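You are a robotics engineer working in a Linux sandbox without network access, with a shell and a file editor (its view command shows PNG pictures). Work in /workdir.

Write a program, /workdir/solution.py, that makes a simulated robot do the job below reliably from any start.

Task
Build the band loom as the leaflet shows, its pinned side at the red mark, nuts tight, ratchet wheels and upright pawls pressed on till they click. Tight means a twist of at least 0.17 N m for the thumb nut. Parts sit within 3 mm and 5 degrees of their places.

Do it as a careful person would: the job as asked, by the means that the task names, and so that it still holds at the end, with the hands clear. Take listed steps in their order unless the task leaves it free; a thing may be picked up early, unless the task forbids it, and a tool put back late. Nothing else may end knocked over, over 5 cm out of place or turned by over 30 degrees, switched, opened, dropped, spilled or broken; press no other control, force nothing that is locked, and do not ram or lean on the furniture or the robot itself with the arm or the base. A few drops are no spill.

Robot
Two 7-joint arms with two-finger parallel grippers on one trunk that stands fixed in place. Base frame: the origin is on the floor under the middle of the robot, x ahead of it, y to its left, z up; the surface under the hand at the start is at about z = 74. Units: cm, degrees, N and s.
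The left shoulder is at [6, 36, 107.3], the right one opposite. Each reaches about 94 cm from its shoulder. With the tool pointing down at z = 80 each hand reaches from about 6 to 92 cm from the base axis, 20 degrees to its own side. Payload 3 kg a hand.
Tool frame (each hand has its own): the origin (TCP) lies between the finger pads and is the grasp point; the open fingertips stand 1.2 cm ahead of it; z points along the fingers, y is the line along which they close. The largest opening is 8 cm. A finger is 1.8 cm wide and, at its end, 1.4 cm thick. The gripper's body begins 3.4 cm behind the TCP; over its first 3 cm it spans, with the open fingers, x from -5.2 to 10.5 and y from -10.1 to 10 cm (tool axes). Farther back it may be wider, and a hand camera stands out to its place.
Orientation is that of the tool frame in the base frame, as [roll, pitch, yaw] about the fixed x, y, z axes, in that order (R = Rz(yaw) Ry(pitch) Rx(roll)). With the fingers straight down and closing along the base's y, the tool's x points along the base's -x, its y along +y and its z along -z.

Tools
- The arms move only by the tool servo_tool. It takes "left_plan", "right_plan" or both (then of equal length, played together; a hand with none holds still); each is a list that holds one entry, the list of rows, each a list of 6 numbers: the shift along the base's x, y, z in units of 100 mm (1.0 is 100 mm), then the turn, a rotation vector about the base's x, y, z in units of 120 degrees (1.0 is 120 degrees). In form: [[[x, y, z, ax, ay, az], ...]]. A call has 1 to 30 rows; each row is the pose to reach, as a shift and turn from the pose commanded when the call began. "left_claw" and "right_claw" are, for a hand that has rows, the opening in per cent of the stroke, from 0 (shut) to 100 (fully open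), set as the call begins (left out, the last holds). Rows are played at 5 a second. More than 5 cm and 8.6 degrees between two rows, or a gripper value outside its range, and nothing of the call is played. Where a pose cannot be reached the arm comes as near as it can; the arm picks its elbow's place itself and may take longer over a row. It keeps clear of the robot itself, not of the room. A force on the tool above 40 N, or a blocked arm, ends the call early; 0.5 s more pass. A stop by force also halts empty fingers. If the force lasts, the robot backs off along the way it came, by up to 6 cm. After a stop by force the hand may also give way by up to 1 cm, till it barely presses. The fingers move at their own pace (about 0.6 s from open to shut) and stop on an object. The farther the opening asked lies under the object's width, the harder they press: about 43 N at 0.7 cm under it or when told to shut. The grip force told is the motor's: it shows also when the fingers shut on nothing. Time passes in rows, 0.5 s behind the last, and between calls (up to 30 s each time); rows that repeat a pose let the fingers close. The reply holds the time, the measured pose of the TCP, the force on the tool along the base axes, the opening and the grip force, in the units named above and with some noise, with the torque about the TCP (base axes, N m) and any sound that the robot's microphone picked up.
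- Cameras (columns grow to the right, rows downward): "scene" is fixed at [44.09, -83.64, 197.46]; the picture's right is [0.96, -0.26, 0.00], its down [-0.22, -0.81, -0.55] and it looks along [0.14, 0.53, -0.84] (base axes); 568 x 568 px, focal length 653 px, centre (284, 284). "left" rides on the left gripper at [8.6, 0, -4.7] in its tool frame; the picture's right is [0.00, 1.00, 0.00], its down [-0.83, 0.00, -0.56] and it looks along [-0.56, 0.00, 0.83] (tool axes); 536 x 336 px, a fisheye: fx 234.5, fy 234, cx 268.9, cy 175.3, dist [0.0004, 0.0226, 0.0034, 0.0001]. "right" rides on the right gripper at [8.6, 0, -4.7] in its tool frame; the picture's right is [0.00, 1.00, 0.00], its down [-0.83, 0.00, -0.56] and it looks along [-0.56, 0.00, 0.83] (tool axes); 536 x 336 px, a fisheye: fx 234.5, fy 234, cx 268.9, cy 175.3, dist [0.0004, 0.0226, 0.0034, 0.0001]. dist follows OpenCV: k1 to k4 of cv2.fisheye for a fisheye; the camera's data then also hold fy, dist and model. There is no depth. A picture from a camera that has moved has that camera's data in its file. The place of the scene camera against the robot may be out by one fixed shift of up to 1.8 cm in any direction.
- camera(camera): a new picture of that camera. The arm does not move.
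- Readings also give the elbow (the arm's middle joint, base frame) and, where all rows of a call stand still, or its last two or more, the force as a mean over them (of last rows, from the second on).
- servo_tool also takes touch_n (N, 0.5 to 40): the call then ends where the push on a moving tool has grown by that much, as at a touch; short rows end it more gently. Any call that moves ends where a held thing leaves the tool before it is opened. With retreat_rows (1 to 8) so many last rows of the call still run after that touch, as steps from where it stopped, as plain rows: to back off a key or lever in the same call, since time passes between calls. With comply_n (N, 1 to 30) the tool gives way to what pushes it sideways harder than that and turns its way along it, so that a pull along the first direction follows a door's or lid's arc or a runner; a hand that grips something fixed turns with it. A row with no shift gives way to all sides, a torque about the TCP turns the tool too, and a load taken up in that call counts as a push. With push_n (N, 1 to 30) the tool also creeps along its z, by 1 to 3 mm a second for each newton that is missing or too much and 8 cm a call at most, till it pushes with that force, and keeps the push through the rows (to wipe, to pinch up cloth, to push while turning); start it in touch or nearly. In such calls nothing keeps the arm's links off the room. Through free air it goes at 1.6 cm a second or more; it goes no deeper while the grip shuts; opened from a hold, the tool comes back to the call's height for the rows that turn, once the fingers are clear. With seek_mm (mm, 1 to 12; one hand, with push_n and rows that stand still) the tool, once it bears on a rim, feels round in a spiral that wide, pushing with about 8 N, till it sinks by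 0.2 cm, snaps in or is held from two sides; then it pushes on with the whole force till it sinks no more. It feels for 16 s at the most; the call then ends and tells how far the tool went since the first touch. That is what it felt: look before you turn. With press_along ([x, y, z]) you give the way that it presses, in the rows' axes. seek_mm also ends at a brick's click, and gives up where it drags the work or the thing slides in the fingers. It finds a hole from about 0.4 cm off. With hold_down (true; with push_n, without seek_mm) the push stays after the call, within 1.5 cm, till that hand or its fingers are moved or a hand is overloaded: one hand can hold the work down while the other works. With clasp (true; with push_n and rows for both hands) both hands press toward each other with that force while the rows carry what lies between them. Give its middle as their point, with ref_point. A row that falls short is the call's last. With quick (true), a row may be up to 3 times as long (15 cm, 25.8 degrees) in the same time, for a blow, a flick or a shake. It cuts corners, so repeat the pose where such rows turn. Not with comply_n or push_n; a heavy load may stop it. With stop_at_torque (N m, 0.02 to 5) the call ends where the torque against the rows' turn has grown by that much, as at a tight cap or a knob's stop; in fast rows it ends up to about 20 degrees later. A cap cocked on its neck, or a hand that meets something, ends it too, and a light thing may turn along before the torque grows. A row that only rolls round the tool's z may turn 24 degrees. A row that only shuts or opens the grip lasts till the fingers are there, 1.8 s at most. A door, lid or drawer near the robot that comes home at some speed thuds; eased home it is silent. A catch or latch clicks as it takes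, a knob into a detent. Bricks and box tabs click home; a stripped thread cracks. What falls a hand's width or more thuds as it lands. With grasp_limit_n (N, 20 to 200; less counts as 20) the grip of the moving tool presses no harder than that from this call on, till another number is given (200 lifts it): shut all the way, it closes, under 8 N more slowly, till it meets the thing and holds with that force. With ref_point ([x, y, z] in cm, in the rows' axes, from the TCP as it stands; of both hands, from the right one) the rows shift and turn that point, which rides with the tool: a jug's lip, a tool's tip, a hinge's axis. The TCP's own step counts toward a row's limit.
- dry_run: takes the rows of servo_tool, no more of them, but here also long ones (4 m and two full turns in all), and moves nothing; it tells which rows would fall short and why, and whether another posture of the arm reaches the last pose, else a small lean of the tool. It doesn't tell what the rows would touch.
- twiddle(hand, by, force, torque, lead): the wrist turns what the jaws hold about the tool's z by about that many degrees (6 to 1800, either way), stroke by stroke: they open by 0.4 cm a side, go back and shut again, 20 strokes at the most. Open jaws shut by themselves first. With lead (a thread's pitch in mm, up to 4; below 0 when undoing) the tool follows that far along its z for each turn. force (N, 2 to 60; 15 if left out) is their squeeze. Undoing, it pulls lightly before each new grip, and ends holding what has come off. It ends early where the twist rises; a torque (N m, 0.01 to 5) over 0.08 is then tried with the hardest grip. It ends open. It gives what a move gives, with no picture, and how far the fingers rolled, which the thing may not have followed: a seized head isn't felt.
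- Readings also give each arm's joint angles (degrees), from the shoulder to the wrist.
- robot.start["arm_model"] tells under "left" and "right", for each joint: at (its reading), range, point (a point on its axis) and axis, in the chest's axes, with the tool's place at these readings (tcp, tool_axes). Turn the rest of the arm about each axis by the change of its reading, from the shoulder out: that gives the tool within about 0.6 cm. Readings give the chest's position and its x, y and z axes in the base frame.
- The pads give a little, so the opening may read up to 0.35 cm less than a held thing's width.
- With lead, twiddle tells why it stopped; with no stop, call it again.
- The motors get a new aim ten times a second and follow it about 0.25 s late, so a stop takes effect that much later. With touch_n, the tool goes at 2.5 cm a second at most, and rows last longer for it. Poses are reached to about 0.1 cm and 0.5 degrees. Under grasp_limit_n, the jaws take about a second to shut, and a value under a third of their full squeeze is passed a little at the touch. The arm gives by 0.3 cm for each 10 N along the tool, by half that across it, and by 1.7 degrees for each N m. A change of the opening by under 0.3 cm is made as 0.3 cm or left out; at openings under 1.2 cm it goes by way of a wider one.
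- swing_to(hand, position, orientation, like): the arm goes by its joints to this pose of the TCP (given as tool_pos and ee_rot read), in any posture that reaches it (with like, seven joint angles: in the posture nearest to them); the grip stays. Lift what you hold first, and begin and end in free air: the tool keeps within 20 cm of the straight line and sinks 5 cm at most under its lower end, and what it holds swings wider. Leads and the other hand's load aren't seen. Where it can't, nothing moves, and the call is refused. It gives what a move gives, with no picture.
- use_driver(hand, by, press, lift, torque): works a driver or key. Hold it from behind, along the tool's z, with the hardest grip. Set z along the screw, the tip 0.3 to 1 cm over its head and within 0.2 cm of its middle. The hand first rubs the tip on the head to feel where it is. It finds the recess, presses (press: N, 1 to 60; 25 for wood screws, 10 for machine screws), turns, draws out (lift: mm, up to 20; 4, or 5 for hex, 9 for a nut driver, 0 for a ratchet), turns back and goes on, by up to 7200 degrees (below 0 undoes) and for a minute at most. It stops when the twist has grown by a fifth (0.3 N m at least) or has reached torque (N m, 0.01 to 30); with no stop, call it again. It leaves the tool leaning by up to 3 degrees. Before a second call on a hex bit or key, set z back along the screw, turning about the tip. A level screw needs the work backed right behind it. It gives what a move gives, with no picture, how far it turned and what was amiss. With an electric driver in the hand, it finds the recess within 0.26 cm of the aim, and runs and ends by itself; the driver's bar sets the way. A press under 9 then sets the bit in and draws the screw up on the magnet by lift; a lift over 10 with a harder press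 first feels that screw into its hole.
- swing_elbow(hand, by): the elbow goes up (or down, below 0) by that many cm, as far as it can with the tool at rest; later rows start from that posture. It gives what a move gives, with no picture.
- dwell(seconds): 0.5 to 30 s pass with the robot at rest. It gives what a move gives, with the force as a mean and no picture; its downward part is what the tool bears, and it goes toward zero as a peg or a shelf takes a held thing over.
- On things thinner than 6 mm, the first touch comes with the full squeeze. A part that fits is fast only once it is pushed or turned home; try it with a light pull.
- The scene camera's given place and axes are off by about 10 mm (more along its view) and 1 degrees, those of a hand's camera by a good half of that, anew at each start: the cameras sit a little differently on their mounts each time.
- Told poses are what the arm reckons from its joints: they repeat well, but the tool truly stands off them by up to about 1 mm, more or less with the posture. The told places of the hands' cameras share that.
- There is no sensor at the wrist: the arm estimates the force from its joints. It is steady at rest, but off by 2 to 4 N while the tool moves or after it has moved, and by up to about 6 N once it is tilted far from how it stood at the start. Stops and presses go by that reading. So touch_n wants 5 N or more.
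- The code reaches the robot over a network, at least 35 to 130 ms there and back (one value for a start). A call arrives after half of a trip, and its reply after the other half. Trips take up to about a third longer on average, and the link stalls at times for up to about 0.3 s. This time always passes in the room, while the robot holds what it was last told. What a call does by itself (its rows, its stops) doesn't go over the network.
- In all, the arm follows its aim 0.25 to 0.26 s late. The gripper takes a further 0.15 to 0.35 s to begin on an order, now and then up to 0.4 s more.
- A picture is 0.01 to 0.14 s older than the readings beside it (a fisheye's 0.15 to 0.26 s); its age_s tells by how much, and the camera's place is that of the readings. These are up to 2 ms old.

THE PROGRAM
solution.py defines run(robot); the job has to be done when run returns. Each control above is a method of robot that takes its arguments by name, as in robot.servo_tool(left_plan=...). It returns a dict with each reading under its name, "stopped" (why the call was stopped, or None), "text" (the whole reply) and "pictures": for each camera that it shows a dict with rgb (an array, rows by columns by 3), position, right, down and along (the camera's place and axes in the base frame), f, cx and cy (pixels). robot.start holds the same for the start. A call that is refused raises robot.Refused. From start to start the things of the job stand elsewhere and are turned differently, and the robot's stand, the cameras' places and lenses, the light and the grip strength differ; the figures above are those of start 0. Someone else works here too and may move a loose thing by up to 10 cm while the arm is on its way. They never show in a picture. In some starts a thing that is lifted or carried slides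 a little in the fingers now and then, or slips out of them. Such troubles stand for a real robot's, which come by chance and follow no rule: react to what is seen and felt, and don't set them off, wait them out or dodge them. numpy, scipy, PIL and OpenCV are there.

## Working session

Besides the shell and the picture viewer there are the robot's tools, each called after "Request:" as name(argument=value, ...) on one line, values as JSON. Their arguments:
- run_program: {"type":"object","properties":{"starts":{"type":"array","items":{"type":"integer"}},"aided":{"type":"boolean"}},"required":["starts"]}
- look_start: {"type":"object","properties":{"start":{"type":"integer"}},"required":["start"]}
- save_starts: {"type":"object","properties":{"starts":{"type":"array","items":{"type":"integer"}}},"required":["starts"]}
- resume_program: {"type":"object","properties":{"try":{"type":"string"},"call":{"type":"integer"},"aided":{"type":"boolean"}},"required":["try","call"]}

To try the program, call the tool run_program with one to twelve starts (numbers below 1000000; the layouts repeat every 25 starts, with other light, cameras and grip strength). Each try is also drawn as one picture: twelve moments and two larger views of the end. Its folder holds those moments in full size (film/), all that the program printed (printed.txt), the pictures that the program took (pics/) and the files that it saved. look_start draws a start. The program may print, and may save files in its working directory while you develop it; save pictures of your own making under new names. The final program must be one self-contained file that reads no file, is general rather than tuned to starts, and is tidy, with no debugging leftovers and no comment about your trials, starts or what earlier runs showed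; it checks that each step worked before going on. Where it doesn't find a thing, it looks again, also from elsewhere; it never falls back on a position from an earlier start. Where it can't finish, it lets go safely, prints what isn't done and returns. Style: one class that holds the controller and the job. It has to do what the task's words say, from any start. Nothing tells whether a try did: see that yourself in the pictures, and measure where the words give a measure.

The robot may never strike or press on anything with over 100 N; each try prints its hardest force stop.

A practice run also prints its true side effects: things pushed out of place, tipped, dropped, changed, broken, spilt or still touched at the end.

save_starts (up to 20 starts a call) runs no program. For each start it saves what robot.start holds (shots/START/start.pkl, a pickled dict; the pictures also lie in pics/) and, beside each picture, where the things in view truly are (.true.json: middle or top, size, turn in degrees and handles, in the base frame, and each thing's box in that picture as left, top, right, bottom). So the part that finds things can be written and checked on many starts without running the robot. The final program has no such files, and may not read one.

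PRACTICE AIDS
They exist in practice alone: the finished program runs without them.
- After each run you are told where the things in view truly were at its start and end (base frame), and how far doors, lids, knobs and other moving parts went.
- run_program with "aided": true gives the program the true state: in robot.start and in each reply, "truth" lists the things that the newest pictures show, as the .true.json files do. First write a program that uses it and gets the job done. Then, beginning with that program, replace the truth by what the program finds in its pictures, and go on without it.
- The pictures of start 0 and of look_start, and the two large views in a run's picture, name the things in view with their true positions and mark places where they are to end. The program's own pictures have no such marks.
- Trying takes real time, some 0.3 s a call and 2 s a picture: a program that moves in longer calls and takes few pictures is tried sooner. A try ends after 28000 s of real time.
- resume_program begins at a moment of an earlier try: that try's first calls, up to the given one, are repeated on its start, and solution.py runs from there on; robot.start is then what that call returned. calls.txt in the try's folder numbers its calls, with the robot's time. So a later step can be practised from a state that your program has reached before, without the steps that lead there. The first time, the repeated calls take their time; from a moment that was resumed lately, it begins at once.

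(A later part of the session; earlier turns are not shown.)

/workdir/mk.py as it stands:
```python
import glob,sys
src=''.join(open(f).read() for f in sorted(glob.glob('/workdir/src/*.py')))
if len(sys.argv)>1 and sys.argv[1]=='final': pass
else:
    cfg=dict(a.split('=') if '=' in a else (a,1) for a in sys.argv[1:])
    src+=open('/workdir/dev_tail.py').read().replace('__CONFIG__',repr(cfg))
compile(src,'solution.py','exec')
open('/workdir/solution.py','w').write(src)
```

View /workdir/v/a.png

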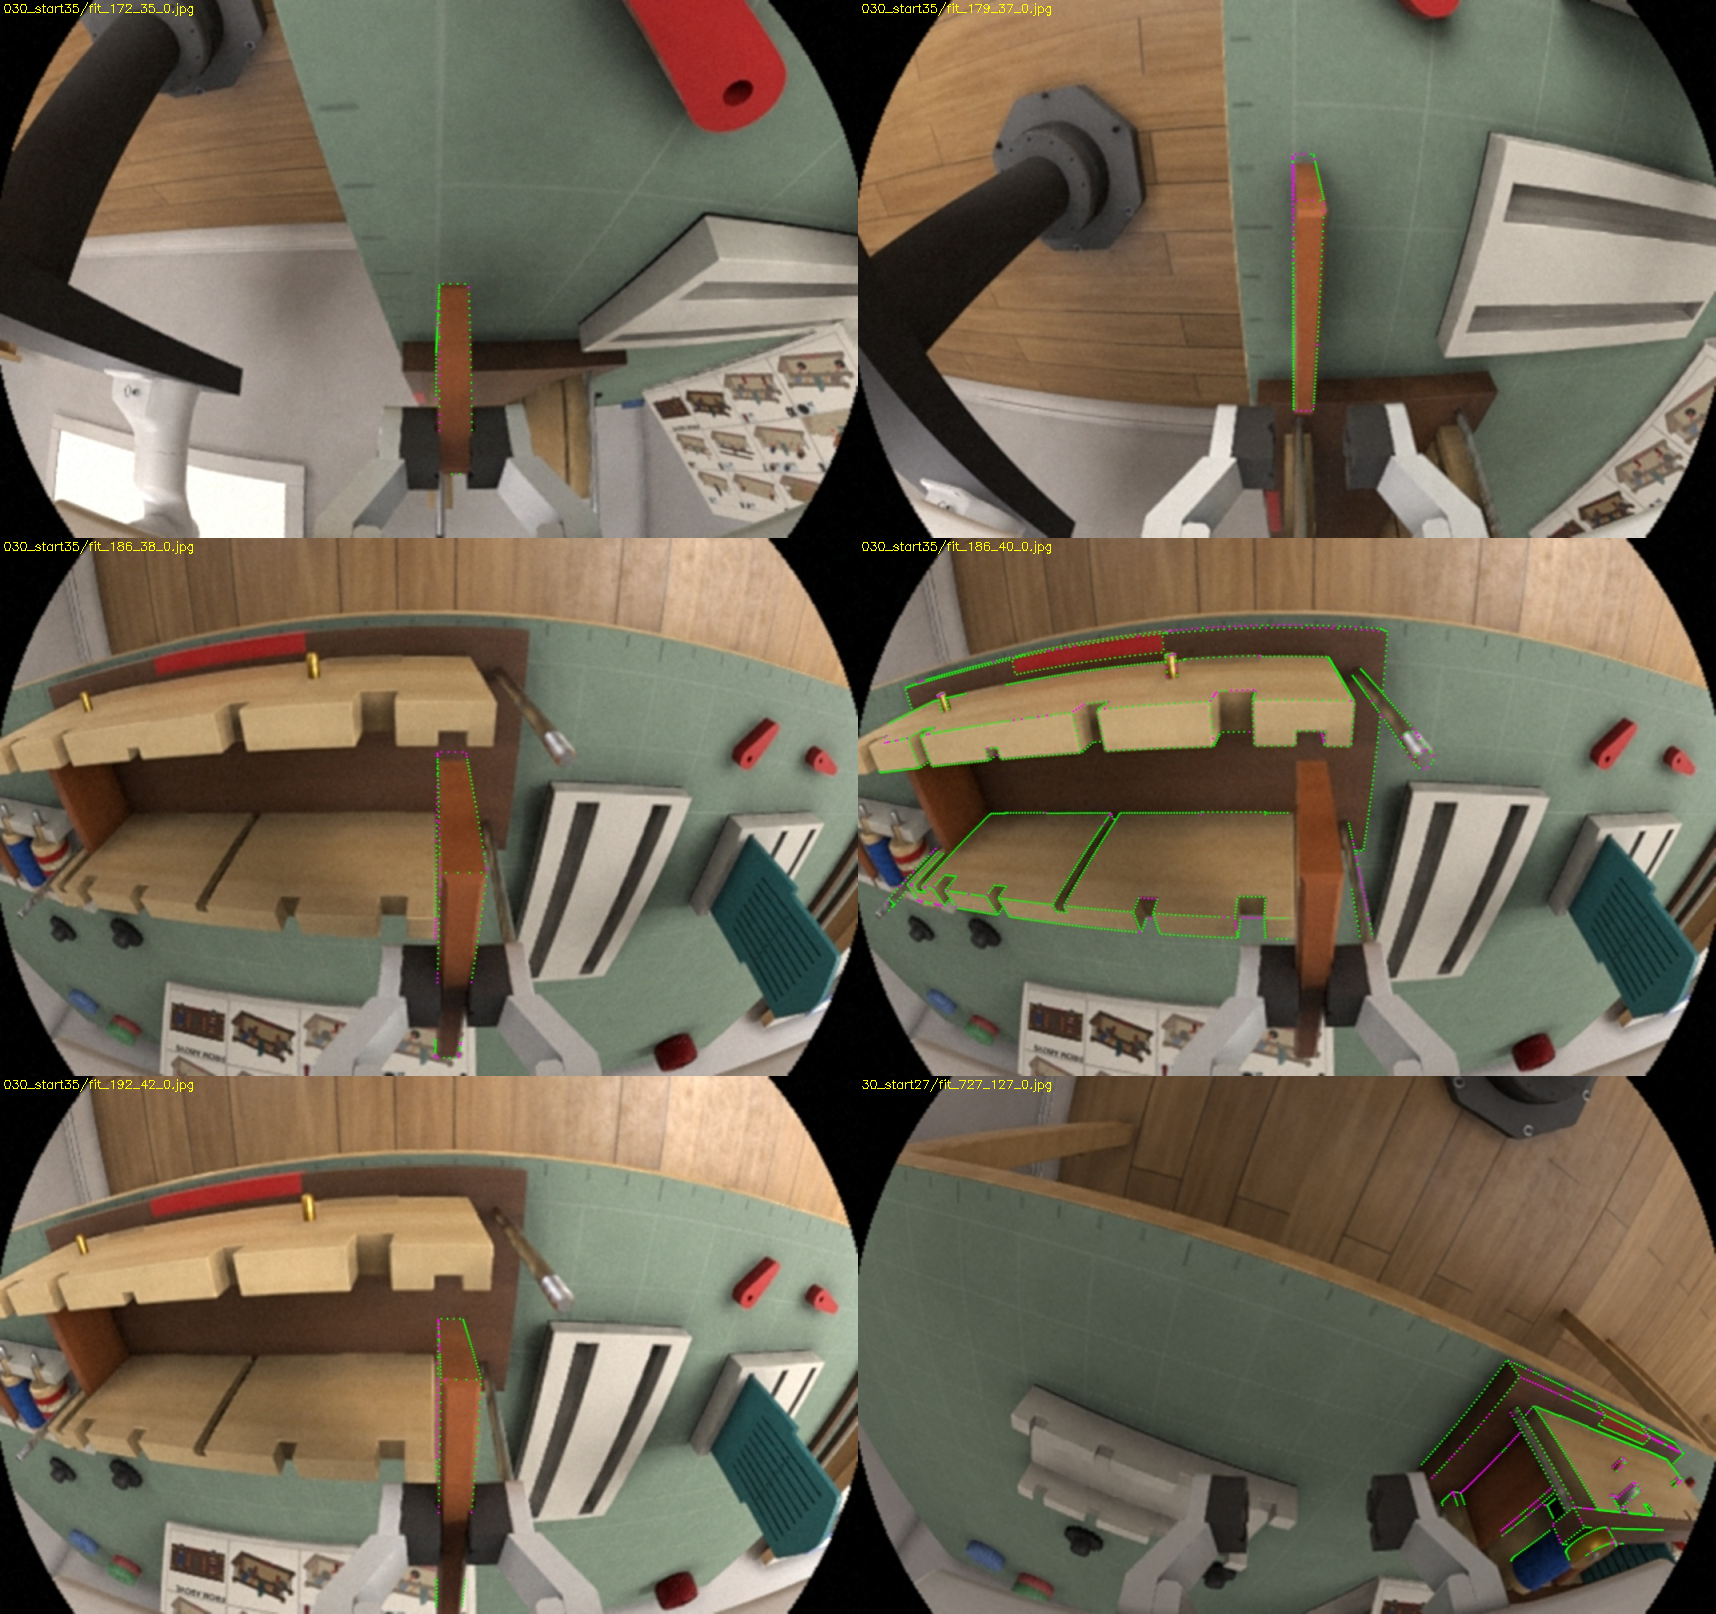

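```bash
cd /workdir && wc -l src/*.py dev_tail.py mk.py fake.py && cat src/a_geometry.py src/b_shapes.py
```

```text
   87 src/a_geometry.py
  251 src/b_shapes.py
   52 src/c_camera.py
  164 src/d_fit.py
  159 src/e_find.py
   49 src/f_arms.py
  269 src/g_plan.py
  560 src/h_builder.py
  203 dev_tail.py
    8 mk.py
   53 fake.py
 1855 total
"""Builds the band loom of the leaflet with a two-armed robot.

Lengths are cm, forces N, angles degrees. A pose is a 4 x 4 matrix. The loom's frame lies on the
table under the middle of the base: u runs along it, v across it away from the red mark, w up.
"""
from functools import lru_cache
from itertools import islice, product
from types import SimpleNamespace as Record

import cv2
import numpy as np
from scipy.spatial import cKDTree
from scipy.spatial.transform import Rotation

HANDS = ("left", "right")
OTHER = {"left": "right", "right": "left"}
TABLE = 74.0
UP = np.array([0.0, 0.0, 1.0])


# ---------------------------------------------------------------- poses

def shift(x=0.0, y=0.0, z=0.0):
    pose = np.eye(4)
    pose[:3, 3] = x, y, z
    return pose


def turn(x=0.0, y=0.0, z=0.0):
    """The pose of a rotation vector."""
    pose = np.eye(4)
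    pose[:3, :3] = cv2.Rodrigues(np.radians([float(x), float(y), float(z)]))[0]
    return pose


def nudge(step):
    """The pose of a shift and a rotation vector, given as six numbers."""
    return shift(*step[:3]) @ turn(*step[3:6])


def inverse(pose):
    back = np.eye(4)
    back[:3, :3] = pose[:3, :3].T
    back[:3, 3] = -pose[:3, :3].T @ pose[:3, 3]
    return back


def carry(pose, points):
    return np.asarray(points, float) @ pose[:3, :3].T + pose[:3, 3]


def gap(start, end):
    """The shift and the rotation vector, in the outer axes, that lead from one pose to another."""
    spin = Rotation.from_matrix(end[:3, :3] @ start[:3, :3].T).as_rotvec(degrees=True)
    return np.concatenate([end[:3, 3] - start[:3, 3], spin])


def moved(pose, step):
    """The pose after a shift and a turn about its own origin, both in the outer axes."""
    out = pose.copy()
    out[:3, 3] += step[:3]
    if len(step) > 3:
        out[:3, :3] = turn(*step[3:])[:3, :3] @ pose[:3, :3]
    return out


def heading(pose):
    return np.degrees(np.arctan2(pose[1, 0], pose[0, 0]))


def wrap(angle, period=360.0):
    return (angle + period / 2) % period - period / 2


def unit(vectors):
    vectors = np.asarray(vectors, float)
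    return vectors / np.maximum(np.linalg.norm(vectors, axis=-1, keepdims=True), 1e-9)


def lying(x, y, yaw, z=TABLE):
    return shift(x, y, z) @ turn(z=yaw)


def pointing_down(point, yaw=0.0, lean=0.0):
    """A tool pose. At yaw 0 its camera is on the robot's side; a lean tips the fingers away from the camera."""
    return shift(*point) @ turn(z=yaw) @ turn(y=180 - lean)


# ---------------------------------------------------------------- shapes

def block(u, v, w, stuff, axis=-1):
    """A box or, with an axis, the cylinder that fills it. A single number is a half width."""
    spans = [(-s, s) if np.isscalar(s) else sorted(s) for s in (u, v, w)]
    return np.array([s[0] for s in spans]), np.array([s[1] for s in spans]), axis, stuff


def around(middle, half):
    return middle - half, middle + half


def between(end, cuts):
    """The stretches of -end .. end that lie between the cuts."""
    marks = [-end] + [m for cut in sorted(cuts) for m in cut] + [end]
    return list(zip(marks[::2], marks[1::2]))


def depth_in(shape, points):
    """How far points lie outside each solid of a shape (below 0: inside); points by solids."""
    off = np.ascontiguousarray(points.T)[:, None, :] - shape.middle.T[:, :, None]
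    out = np.abs(off) - shape.half.T[:, :, None]
    for k in np.flatnonzero(shape.axis >= 0):
        a, b = (shape.axis[k] + 1) % 3, (shape.axis[k] + 2) % 3
        out[a, k] = np.hypot(off[a, k], off[b, k]) - shape.half[k, a]
        out[b, k] = -9.0
    return (np.sqrt((np.maximum(out, 0) ** 2).sum(0)) + np.minimum(out.max(0), 0)).T


def ray_hits(shape, start, way, grow=0.0):
    """Where rays enter each solid of a shape, in lengths of their way (inf: a miss); rays by solids."""
    way = np.where(np.abs(way) < 1e-9, 1e-9, way)
    half = shape.half + grow
    near = np.empty((len(way), len(half)))
    far = np.empty_like(near)
    for a in range(3):
        centre = (shape.middle[:, a] - start[..., a, None]) / way[:, a, None]
        width = half[:, a] / np.abs(way[:, a, None])
        near = centre - width if a == 0 else np.maximum(near, centre - width)
        far = centre + width if a == 0 else np.minimum(far, centre + width)
    for k in np.flatnonzero(shape.axis >= 0):
        ab = [(shape.axis[k] + 1) % 3, (shape.axis[k] + 2) % 3]
        flat, off = way[:, ab], shape.middle[k, ab] - start[..., ab]
        square = (flat ** 2).sum(1)
        centre = (flat * off).sum(1) / square
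        room = half[k, ab[0]] ** 2 - (off ** 2).sum(-1) + centre ** 2 * square
        width = np.sqrt(np.maximum(room, 0) / square)
        near[:, k] = np.where(room > 0, np.maximum(near[:, k], centre - width), np.inf)
        far[:, k] = np.minimum(far[:, k], centre + width)
    return np.where((near < far) & (far > 0), near, np.inf)


def steps(low, high, pitch):
    count = max(1, int(round((high - low) / pitch)))
    return low + (np.arange(count) + 0.5) * (high - low) / count


def rim(middle, radius, axis, side, pitch, sign=1, arc=(0, 360)):
    """Edge samples round a circle: point, tangent and the outward normals of the two faces that meet there."""
    a, b, c = np.eye(3)[[(axis + 1) % 3, (axis + 2) % 3, axis]]
    angle = steps(*np.radians(arc), min(pitch / radius, 0.5))[:, None]
    out = np.cos(angle) * a + np.sin(angle) * b
    return np.stack([middle + radius * out, np.cross(c, out), sign * out, np.tile(side * c, (len(out), 1))], 1)


def line(start, end, first, second, pitch):
    """Edge samples along a straight edge, in the form that rim gives."""
    start, end = np.array(start, float), np.array(end, float)
    share = steps(0, 1, pitch / np.linalg.norm(end - start))[:, None]
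    rest = [np.tile(unit(v), (len(share), 1)) for v in (end - start, first, second)]
    return np.stack([start + share * (end - start)] + rest, 1)


def skin(shape):
    """Points spread over the faces of a shape's solids, for collision checks."""
    found = []
    for middle, half, axis in zip(shape.middle, shape.half, shape.axis):
        marks = [np.linspace(-1, 1, int(2 * h / 0.9) + 2 + 2 * (axis not in (-1, a))) for a, h in enumerate(half)]
        points = np.stack(np.meshgrid(*marks), -1).reshape(-1, 3)
        points = points[np.abs(points).max(1) == 1]
        if axis >= 0:
            flat = points * (np.arange(3) != axis)
            points += flat * (np.abs(flat).max(1) / np.maximum(np.linalg.norm(flat, axis=1), 1e-9) - 1)[:, None]
        found.append(middle + points * half)
    return np.concatenate(found)


def make_shape(solids, extra=(), pitch=0.2, plain=()):
    """Joins solids to a shape and samples its edges. Solids listed in plain only fill space."""
    low, high, axis, stuff = (np.array(column) for column in zip(*solids))
    shape = Record(middle=(low + high) / 2, half=(high - low) / 2, axis=axis, stuff=stuff, pitch=pitch,
                   low=low.min(0), high=high.max(0))
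    shape.round = [k for k in np.flatnonzero(axis >= 0) if k not in plain]
    edges = list(extra)
    for k in set(range(len(solids))) - set(plain):
        if axis[k] >= 0:
            found = [rim(shape.middle[k] + side * shape.half[k] * np.eye(3)[axis[k]],
                         shape.half[k, (axis[k] + 1) % 3], axis[k], side, pitch) for side in (-1, 1)]
        else:
            found = []
            for a in range(3):
                along, b, c = np.eye(3)[[a, (a + 1) % 3, (a + 2) % 3]]
                for first, second in ((b, c), (b, -c), (-b, c), (-b, -c)):
                    corner = shape.middle[k] + shape.half[k] * (first + second)
                    found.append(line(corner - shape.half[k] * along, corner + shape.half[k] * along,
                                      first, second, pitch))
        found = np.concatenate(found)
        covered = sum(depth_in(shape, found[:, 0] + 0.004 * (i * found[:, 2] + j * found[:, 3])).min(1) < 0
                      for i, j in ((1, 1), (1, -1), (-1, 1)))
        edges.append(found[covered == 0])
    shape.edges = np.concatenate(edges) if edges else np.zeros((0, 4, 3))
    shape.skin = skin(shape)
    return shape


SLAB, ROW, STUD_U, STUD_TOP = 2.0, 4.75, 15.0, 13.0
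PANEL_TOP = SLAB + 8.5
RAIL_TOP = PANEL_TOP + 1.2
BOARD_U, BEAM_U, ROLLER_U, PIN_U = 12.2, 9.8, 4.8, 6.8
BEAM_W, ROLLER_W, PIN_W = PANEL_TOP - 0.77, PANEL_TOP - 0.55, PANEL_TOP - 3.9
STUDS = [(u, v) for v in (ROW, -ROW) for u in (-STUD_U, STUD_U)]


def base_shape():
    rows, holes = [around(v, 0.8) for v in (-ROW, ROW)], [around(u, 2.05) for u in (-8, 8)]
    solids = [block(16.5, v, (0.2, SLAB), "brown") for v in between(7, rows)]
    solids += [block(u, v, (0.2, SLAB), "brown") for u in between(16.5, holes) for v in rows]
    solids += [block(5, (-7.03, -6.02), (0.2, SLAB + 0.03), "red")]
    for u, v in STUDS:
        solids += [block(around(u, 0.28), around(v, 0.28), (SLAB, STUD_TOP - 1.3), "dull", 2),
                   block(around(u, 0.26), around(v, 0.26), (STUD_TOP - 1.3, STUD_TOP), "steel", 2)]
    return make_shape(solids, pitch=0.3)


def panel_shape(pinned):
    grooves = [around(-BOARD_U, 0.45), around(0, 0.35), around(BOARD_U, 0.45)]
    notches = {around(s * u, half): depth for s in (-1, 1) for u, half, depth in ((BEAM_U, 0.65, 1.3), (ROLLER_U, 0.5, 0.95))}
    solids = [block(u, 0.75, (0, 8.5), "pale") for u in between(13.5, grooves + list(notches))]
    solids += [block(u, (-0.75, 0.25), (0, 8.5), "pale") for u in grooves]
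    solids += [block(u, 0.75, (0, 8.5 - depth), "pale") for u, depth in notches.items()]
    solids += [block(around(u, 2), 0.75, (-1.4, 0), "pale") for u in (-8, 8)]
    if pinned:
        solids += [block(around(u, 0.2), (-1.75, -0.75), around(PIN_W - SLAB, 0.2), "brass", 1) for u in (-PIN_U, PIN_U)]
    return make_shape(solids)


def heddle_shape():
    solids = [block(0.3, 4.45, (0, 8.3), "teal"), block(0.3, 3.85, (8.3, 14.1), "teal"),
              block(0.3, 2.2, (14.1, 14.9), "teal"), block(0.3, 0.8, (14.9, 15.5), "teal")]
    extra = []
    for u in (-0.3, 0.3):
        for side in (-1, 1):
            extra += [line((u, side * 3.85, 8.5), (u, side * 3.85, 13.8), (u, 0, 0), (0, side, 0), 0.2),
                      line((u, side * 3.5, 14.35), (u, side * 1.0, 15.4), (u, 0, 0), (0, side * 0.42, 1), 0.2)]
    return make_shape(solids, extra, plain=(1, 2, 3))


def beam_shape(radius, bands):
    solids = [block(radius, v, radius, stuff, 1) for v, stuff in bands]
    solids += [block(radius - 0.1, 3.9, radius - 0.1, "pale", 1), block(0.5, 5.5, 0.5, "pale", 1),
               block(0.3, (-7.0, -5.5), 0.3, "steel", 1)]
    return make_shape(solids)


def rail_shape():
    holes = [rim(np.array([u, 0, w]), 0.38, 2, side, 0.15, -1) for u in (-STUD_U, STUD_U) for w, side in ((0, -1), (1.2, 1))]
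    return make_shape([block(16.2, 0.75, (0, 1.2), "brown")], holes)


def nut_shape():
    holes = [rim(np.array([0, 0, w]), 0.33, 2, side, 0.12, -1) for w, side in ((0, -1), (1.2, 1))]
    return make_shape([block(1.2, 1.2, (0.3, 1.2), "brass", 2), block(0.7, 0.7, (0, 0.3), "brass", 2)], holes, 0.12, plain=(1,))


def wheel_shape():
    corners = [radius * turn(z=middle + angle)[:3, 0] for middle in np.arange(0, 360, 22.5)
               for radius, angle in ((2.15, -9.0), (2.4, -2.0), (2.4, 2.0), (2.15, 9.0))]
    teeth = [line(a + w * UP, b + w * UP, np.cross(b - a, UP), side * UP, 0.15)
             for a, b in zip(corners, corners[1:] + corners[:1]) for w, side in ((0, -1), (0.8, 1))]
    return make_shape([block(2.15, 2.15, (0, 0.8), "black", 2), block(1.18, 1.18, (0.8, 2.3), "black", 2)], teeth, 0.15, plain=(0,))


def pawl_shape():
    wide, narrow, length = 0.9, 0.45, 3.2
    slope = np.degrees(np.arcsin((wide - narrow) / length))
    solids = [block(around(length * s, wide + (narrow - wide) * s), wide + (narrow - wide) * s, (0, 1.2), "red", 2)
              for s in np.linspace(0, 1, 8)]
    extra = []
    for w, side in ((0, -1), (1.2, 1)):
        extra += [rim(np.array([0, 0, w]), wide, 2, side, 0.12, arc=(90 - slope, 270 + slope)),
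                  rim(np.array([length, 0, w]), narrow, 2, side, 0.12, arc=(slope - 90, 90 - slope)),
                  rim(np.array([0, 0, w]), 0.25, 2, side, 0.12, -1)]
        for s in (-1, 1):
            out = np.array([np.sin(np.radians(slope)), s * np.cos(np.radians(slope)), 0])
            extra.append(line((0, 0, w) + wide * out, (length, 0, w) + narrow * out, out, (0, 0, side), 0.12))
    shape = make_shape(solids, extra, 0.12, plain=range(8))
    shape.round = [0, 7]
    return shape


def cradle_shape():
    notches = [around(u, half) for u, half in ((-8.3, 0.73), (-2.3, 0.73), (3.7, 0.56), (8.7, 0.56))]
    solids = [block(10.7, 5.5, (0.2, 0.4), "grey")]
    for v in (around(-ROW, 0.75), around(ROW, 0.75)):
        solids += [block(10.7, v, (0.4, 2.4), "grey")] + [block(u, v, (2.4, 3.4), "grey") for u in between(10.7, notches)]
    return make_shape(solids, pitch=0.3)


def make_shapes():
    stripes = zip(np.linspace(-3, 3, 8), np.linspace(-3, 3, 8)[1:], "red pale red blue red pale red".split())
    return {"base": base_shape(), "pinned": panel_shape(True), "plain": panel_shape(False),
            "board": make_shape([block(0.4, 4.45, (0, 5), "orange")]), "heddle": heddle_shape(),
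            "roller": make_shape([block(0.7, 3.9, 0.7, "orange", 1), block(0.4, 5.5, 0.4, "orange", 1)]),
            "warp": beam_shape(1.9, [((a, b), stuff) for a, b, stuff in stripes]),
            "cloth": beam_shape(1.5, [(3.0, "blue")]), "rail": rail_shape(), "nut": nut_shape(),
            "wheel": wheel_shape(), "pawl": pawl_shape(), "cradle": cradle_shape(),
            "panel rack": make_shape([block(11, 5.5, (0.2, 1.6), "grey")], pitch=0.3),
            "board rack": make_shape([block(6.25, 5.25, (0.2, 2.2), "grey")], pitch=0.3)}


SHAPES = make_shapes()


@lru_cache
def hand_shape(width):
    """The gripper in its tool frame, with the fingers this far apart; the first six solids are the fingers."""
    solids = []
    for side in (-1, 1):
        inner = side * width / 2
        solids += [block(0.9, (inner, inner + side * 1.45), (-0.7, 1.2), "hand"),
                   block(1.0, (inner + side * 0.6, inner + side * 2.2), (-2.0, -0.7), "hand"),
                   block(1.1, (inner + side * 0.6, inner + side * 2.7), (-3.4, -2.0), "hand")]
    solids += [block(2.0, 10.1, (-4.6, -3.4), "hand"), block(2.5, 10.3, (-6.5, -4.6), "hand"),
               block(3.2, 10.3, (-11.5, -6.5), "hand"), block((-5.3, -2.0), 1.7, (-8.4, -4.3), "hand"),
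               block((7.2, 11.2), 1.7, (-8.4, -4.4), "hand"), block((2.5, 7.2), 0.8, (-10.0, -6.5), "hand"),
               block(4.6, (-4.6, 9.6), (-17.0, -11.5), "hand"), block(5.5, 5.5, (-27.0, -17.0), "hand", 2)]
    return make_shape(solids, plain=range(len(solids)))


@lru_cache
def finger_shade(width):
    """What the hand's own camera sees of the hand, with the clear edges of the fingertips."""
    solids, edges = [block(2.2, 10.1, (-6.0, -3.2), "hand")], []
    for side in (-1, 1):
        pad, back, outer = (side * (width / 2 + thick) for thick in (0.0, 0.91, 1.4))
        solids += [block(0.88, (pad, outer), (-0.8, 0.88), "hand"),
                   block(1.1, (pad + side * 0.4, pad + side * 2.7), (-3.4, -0.7), "hand")]
        edges += [line((0.88, y, -0.45), (0.88, y, 0.75), (1, 0, 0), (0, side, 0), 0.12) for y in (back, outer)]
        edges += [line((0.88, pad + side * 0.15, 0.88), (0.88, outer - side * 0.1, 0.88), (1, 0, 0), (0, 0, 1), 0.12)]
    return make_shape(solids, edges, 0.12, plain=range(len(solids)))
```

```bash
cd /workdir && cat src/c_camera.py src/d_fit.py
```

```text
# ---------------------------------------------------------------- cameras

def to_pixels(view, local):
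    """The pixels of points given in the camera's own axes."""
    if view.dist is None:
        scale = 1 / np.maximum(local[..., 2], 1e-3)
    else:
        across = np.maximum(np.hypot(local[..., 0], local[..., 1]), 1e-9)
        angle = np.arctan2(across, local[..., 2])
        scale = angle * np.polyval(np.append(view.dist[::-1], 1), angle ** 2) / across
    return local[..., :2] * scale[..., None] * view.focus + view.centre


def to_rays(view, pixels):
    """Unit rays, in the camera's own axes, through pixels."""
    flat = (np.asarray(pixels, float) - view.centre) / view.focus
    if view.dist is None:
        return unit(np.concatenate([flat, np.ones(flat.shape[:-1] + (1,))], -1))
    bent = np.maximum(np.linalg.norm(flat, axis=-1, keepdims=True), 1e-9)
    angle = bent
    for _ in range(6):
        angle = bent / np.polyval(np.append(view.dist[::-1], 1), angle ** 2)
    return np.concatenate([flat / bent * np.sin(angle), np.cos(angle)], -1)


def eye(view):
    """The pose of the camera that took a view."""
    return view.tool @ view.mount.pose


def project(view, points):
    return to_pixels(view, carry(inverse(eye(view)), points))


def on_level(view, pixels, height):
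    """Where the rays through pixels meet a level plane."""
    camera = eye(view)
    way = to_rays(view, pixels) @ camera[:3, :3].T
    return camera[:3, 3] + way * ((height - camera[2, 3]) / np.minimum(way[..., 2:], -1e-3))


def sample(image, pixels, border=cv2.BORDER_REPLICATE):
    pixels = pixels.astype(np.float32)
    return cv2.remap(image, pixels[..., 0], pixels[..., 1], cv2.INTER_LINEAR, borderMode=border)


def in_picture(view, pixels, margin=4):
    rows, columns = view.rgb.shape[:2]
    inside = ((pixels > margin) & (pixels < (columns - 1 - margin, rows - 1 - margin))).all(-1)
    return inside if view.dist is None else inside & (np.linalg.norm(pixels - view.centre, axis=-1) < 262 - margin)


# ---------------------------------------------------------------- fitting shapes to pictures

REACH_PX, STEP_PX = 14.0, 0.5
MOUNT_SPREAD = (0.5, 0.5, 0.9, 0.5, 0.5, 0.5)
OFFSETS = np.arange(-REACH_PX, REACH_PX + STEP_PX / 2, STEP_PX)


def outline(shape, camera):
    """The edge samples of a shape that face a camera at this place in the shape's frame."""
    found = [shape.edges]
    for k in shape.round:
        along = np.eye(3)[shape.axis[k]]
        flat = (camera - shape.middle[k]) * (1 - along)
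        radius, distance = shape.half[k] @ (1 - along) / 2, np.linalg.norm(flat)
        if distance > 1.2 * radius:
            for side in (-1, 1):
                out = flat * radius / distance ** 2 + side * np.cross(along, flat / distance) * np.sqrt(1 - (radius / distance) ** 2)
                middle, half = shape.middle[k] + radius * out, shape.half[k] * along
                edge = line(middle - half, middle + half, flat, -flat, shape.pitch)
                edge[:, 2:] += 1e-3 * out
                found.append(edge[depth_in(shape, edge[:, 0] + 0.004 * out).min(1) > 0])
    edges = np.concatenate(found)
    return edges[(((camera - edges[:, :1]) * edges[:, 2:]).sum(2) > 0).any(1)]


def hidden(points, camera, things, own=None, grow=0.12):
    """Which points the things hide from a camera. A thing has a shape and a pose."""
    shut = np.zeros(len(points), bool)
    for thing in things:
        shape, back = thing.shape, inverse(thing.pose)
        start = carry(back, camera)
        way = carry(back, points) - start
        bounds = Record(middle=(shape.low + shape.high)[None] / 2, half=(shape.high - shape.low)[None] / 2, axis=np.array([-1]))
        near = np.flatnonzero(~shut & (ray_hits(bounds, start, way, grow)[:, 0] < 1))
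        if len(near):
            hit = ray_hits(shape, start, way[near], -0.003 if thing is own else grow).min(1)
            shut[near] = (1 - hit) * np.linalg.norm(way[near], axis=1) > (0.05 if thing is own else 4 * grow)
    return shut


def trace(view, things, thing, frame):
    """The visible edge samples of a thing in a view, how sharply the picture changes across each, and how
    they move with a step of the frame or of the camera."""
    shape, pose = thing.shape, thing.pose
    camera = eye(view)
    edges = outline(shape, carry(inverse(pose), camera[:3, 3]))
    to_camera = inverse(camera) @ pose
    pixels = to_pixels(view, carry(to_camera, edges[:, 0]))
    keep = in_picture(view, pixels)
    keep[keep] = ~hidden(carry(pose, edges[keep, 0]), camera[:3, 3], view.shades + things, thing)
    edges, pixels = edges[keep], pixels[keep]
    if len(edges) < 4:
        return None
    local = carry(to_camera, edges[:, 0])
    slopes = np.stack([to_pixels(view, local + 1e-3 * axis) - pixels for axis in np.eye(3)], 2) / 1e-3
    along = np.einsum("nij,nj->ni", slopes, edges[:, 1] @ to_camera[:3, :3].T)
    span = np.linalg.norm(along, axis=1) * shape.pitch
    along = unit(along)
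    normal = along[:, ::-1] * (1, -1)
    outward = np.einsum("nij,nj->ni", slopes, edges[:, 2:].sum(1) @ to_camera[:3, :3].T)
    normal *= np.where((outward * normal).sum(1) < 0, -1, 1)[:, None]
    weight = np.clip(span / 3, 0.05, 1)
    first, second = cKDTree(pixels).query_pairs(5, output_type="ndarray").T
    apart = np.abs(((pixels[first] - pixels[second]) * normal[first]).sum(1))
    crowded = (apart > 0.5) & (apart < 2.6) & (np.abs((normal[first] * normal[second]).sum(1)) > 0.96)
    weight[np.concatenate([first[crowded], second[crowded]])] *= 0.15
    spots = pixels[:, None] + OFFSETS[:, None] * normal[:, None]
    colour = sum(sample(view.image, spots + side * along[:, None]) for side in (-1, 0, 1)) / 3
    change = np.zeros(colour.shape[:2])
    change[:, 1:-1] = np.linalg.norm(colour[:, 2:] - colour[:, :-2], axis=2)
    pull = np.einsum("ni,nij->nj", normal, slopes)
    to_frame = inverse(frame) @ camera
    own = pull @ to_frame[:3, :3].T
    return Record(pixels=pixels, weight=weight, change=change, view=view,
                  by_thing=np.hstack([own, np.radians(np.cross(carry(to_frame, local), own))]),
                  by_camera=-np.hstack([pull, np.radians(np.cross(local, pull))]))


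def nearest_edge(change, expected, window):
    """For each sample the offset of the best edge near the expected one, and how clear that edge is."""
    peak = np.zeros_like(change)
    peak[:, 1:-1] = change[:, 1:-1] * (change[:, 1:-1] >= change[:, :-2]) * (change[:, 1:-1] > change[:, 2:])
    merit = np.sqrt(peak) * np.maximum(0, 1 - ((OFFSETS - expected[:, None]) / window) ** 2)
    rows, best = np.arange(len(change)), np.clip(merit.argmax(1), 2, len(OFFSETS) - 3)
    before, top, after = (change[rows, best + k] for k in (-2, 0, 2))
    fine = np.clip((before - after) / np.minimum(before - 2 * top + after, -1e-6), -1, 1)
    return OFFSETS[best] + fine * STEP_PX, np.clip((top - 2.5) / 8, 0, 1) * (merit.max(1) > 0)


def search(change, weight, slope, spread, tries=1500):
    """The step of the unknowns, within about twice their spread, that lays the samples on the most edges."""
    chosen = np.random.default_rng(0).choice(len(weight), min(len(weight), 300), replace=False, p=weight / weight.sum())
    change, slope = np.sqrt(change[chosen]).astype(np.float32), slope[chosen] * spread
    chance = np.random.default_rng(1)
    best, rows = np.zeros((1, len(spread))), np.arange(len(chosen))
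    reach = np.sqrt((slope ** 2).sum(1).mean())
    for scale in (1.0, 0.4, 0.15):
        blur = np.clip(0.3 * reach * scale, 0.3, 2.0) / STEP_PX
        smooth = cv2.GaussianBlur(change, (2 * int(2 * blur) + 3, 1), blur)
        smooth -= smooth.mean(1, keepdims=True)
        smooth[:, [0, -1]] = 0
        pool = np.vstack([best, best[chance.integers(len(best), size=tries)] + scale * chance.normal(size=(tries, len(spread)))])
        index = np.clip(np.rint((pool @ slope.T + REACH_PX) / STEP_PX).astype(int), 0, len(OFFSETS) - 1)
        merit = smooth[rows, index].mean(1) - 0.004 * (pool ** 2).sum(1)
        best = pool[np.argsort(-merit)[:8]]
    return best[0] * spread


def settle(change, weight, slope, spread, offset, start, windows):
    """Robust least squares for a step of the unknowns. The prior lies at -offset with the given spread."""
    step = start
    for window in windows:
        found, clear = nearest_edge(change, slope @ step, window)
        for _ in range(3):
            miss = found - slope @ step
            trust = weight * clear / (1 + (miss / (0.25 * window)) ** 2) ** 2 / 0.8 ** 2
            normal = slope.T @ (slope * trust[:, None]) + np.diag(spread ** -2.0)
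            step = np.linalg.solve(normal, slope.T @ (trust * found) - offset / spread ** 2)
    return step, (np.abs(found - slope @ step) < 1.0) * clear, np.sqrt(np.diag(np.linalg.inv(normal)))


def fit(views, things, groups, spread, rough=None, mounts=()):
    """Moves each group of things, as one body, till its edges lie on those in the views. Spread tells how far
    off each group may be, rough how far to search for it first. Camera mounts that are given are corrected
    too; once no search is needed, the fingertips in the pictures help with that.
    Gives for each group the share of its edges that were found, their number and the doubt that is left."""
    spreads = np.concatenate([spread] * len(groups) + [MOUNT_SPREAD] * len(mounts))
    total = np.zeros(len(spreads))
    for stage, windows in enumerate([(6, 4), (4, 2.5), (2.5, 1.5)][0 if mounts or rough is not None else 1:]):
        traces = [(k, trace(view, things, thing, group[0].pose)) for k, group in enumerate(groups) for thing in group for view in views]
        if mounts and rough is None:
            traces += [(-1, trace(view, [], view.shades[0], view.tool)) for view in views]
        traces = [(k, t) for k, t in traces if t is not None]
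        if not traces:
            return [Record(share=0.0, support=0.0, doubt=np.array(spread)) for _ in groups]
        change, weight = np.vstack([t.change for _, t in traces]), np.concatenate([t.weight for _, t in traces])
        owner = np.concatenate([np.full(len(t.weight), k) for k, t in traces])
        slope = np.vstack([np.hstack([t.by_thing * (j == k) for j in range(len(groups))]
                                     + [t.by_camera * (t.view.mount is mount) for mount in mounts]) for k, t in traces])
        start = np.zeros(len(spreads))
        if stage == 0 and rough is not None:
            wide = np.concatenate([rough] * len(groups) + [MOUNT_SPREAD] * len(mounts))
            start = search(change, weight, slope, wide)
            total -= start
        step, met, doubt = settle(change, weight, slope, spreads, total, start, windows)
        total += step
        for group, own in zip(groups, step.reshape(-1, 6)):
            put_at(group, group[0].pose @ nudge(own))
        for mount, own in zip(mounts, step.reshape(-1, 6)[len(groups):]):
            mount.pose = mount.pose @ nudge(own)
    return [Record(share=met @ (weight * (owner == k)) / max(weight @ (owner == k), 1e-6), support=met @ (weight * (owner == k)),
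                   doubt=doubt[6 * k:6 * k + 6]) for k in range(len(groups))]


def best_fit(views, things, group, starts, spread, rough):
    """Fits a group from each of some poses, and keeps the fit that finds the most edges."""
    tries = []
    for start in starts:
        put_at(group, start)
        tries.append((fit(views, things, [group], spread, rough)[0], group[0].pose))
    found, pose = max(tries, key=lambda pair: pair[0].share)
    put_at(group, pose)
    return found
```

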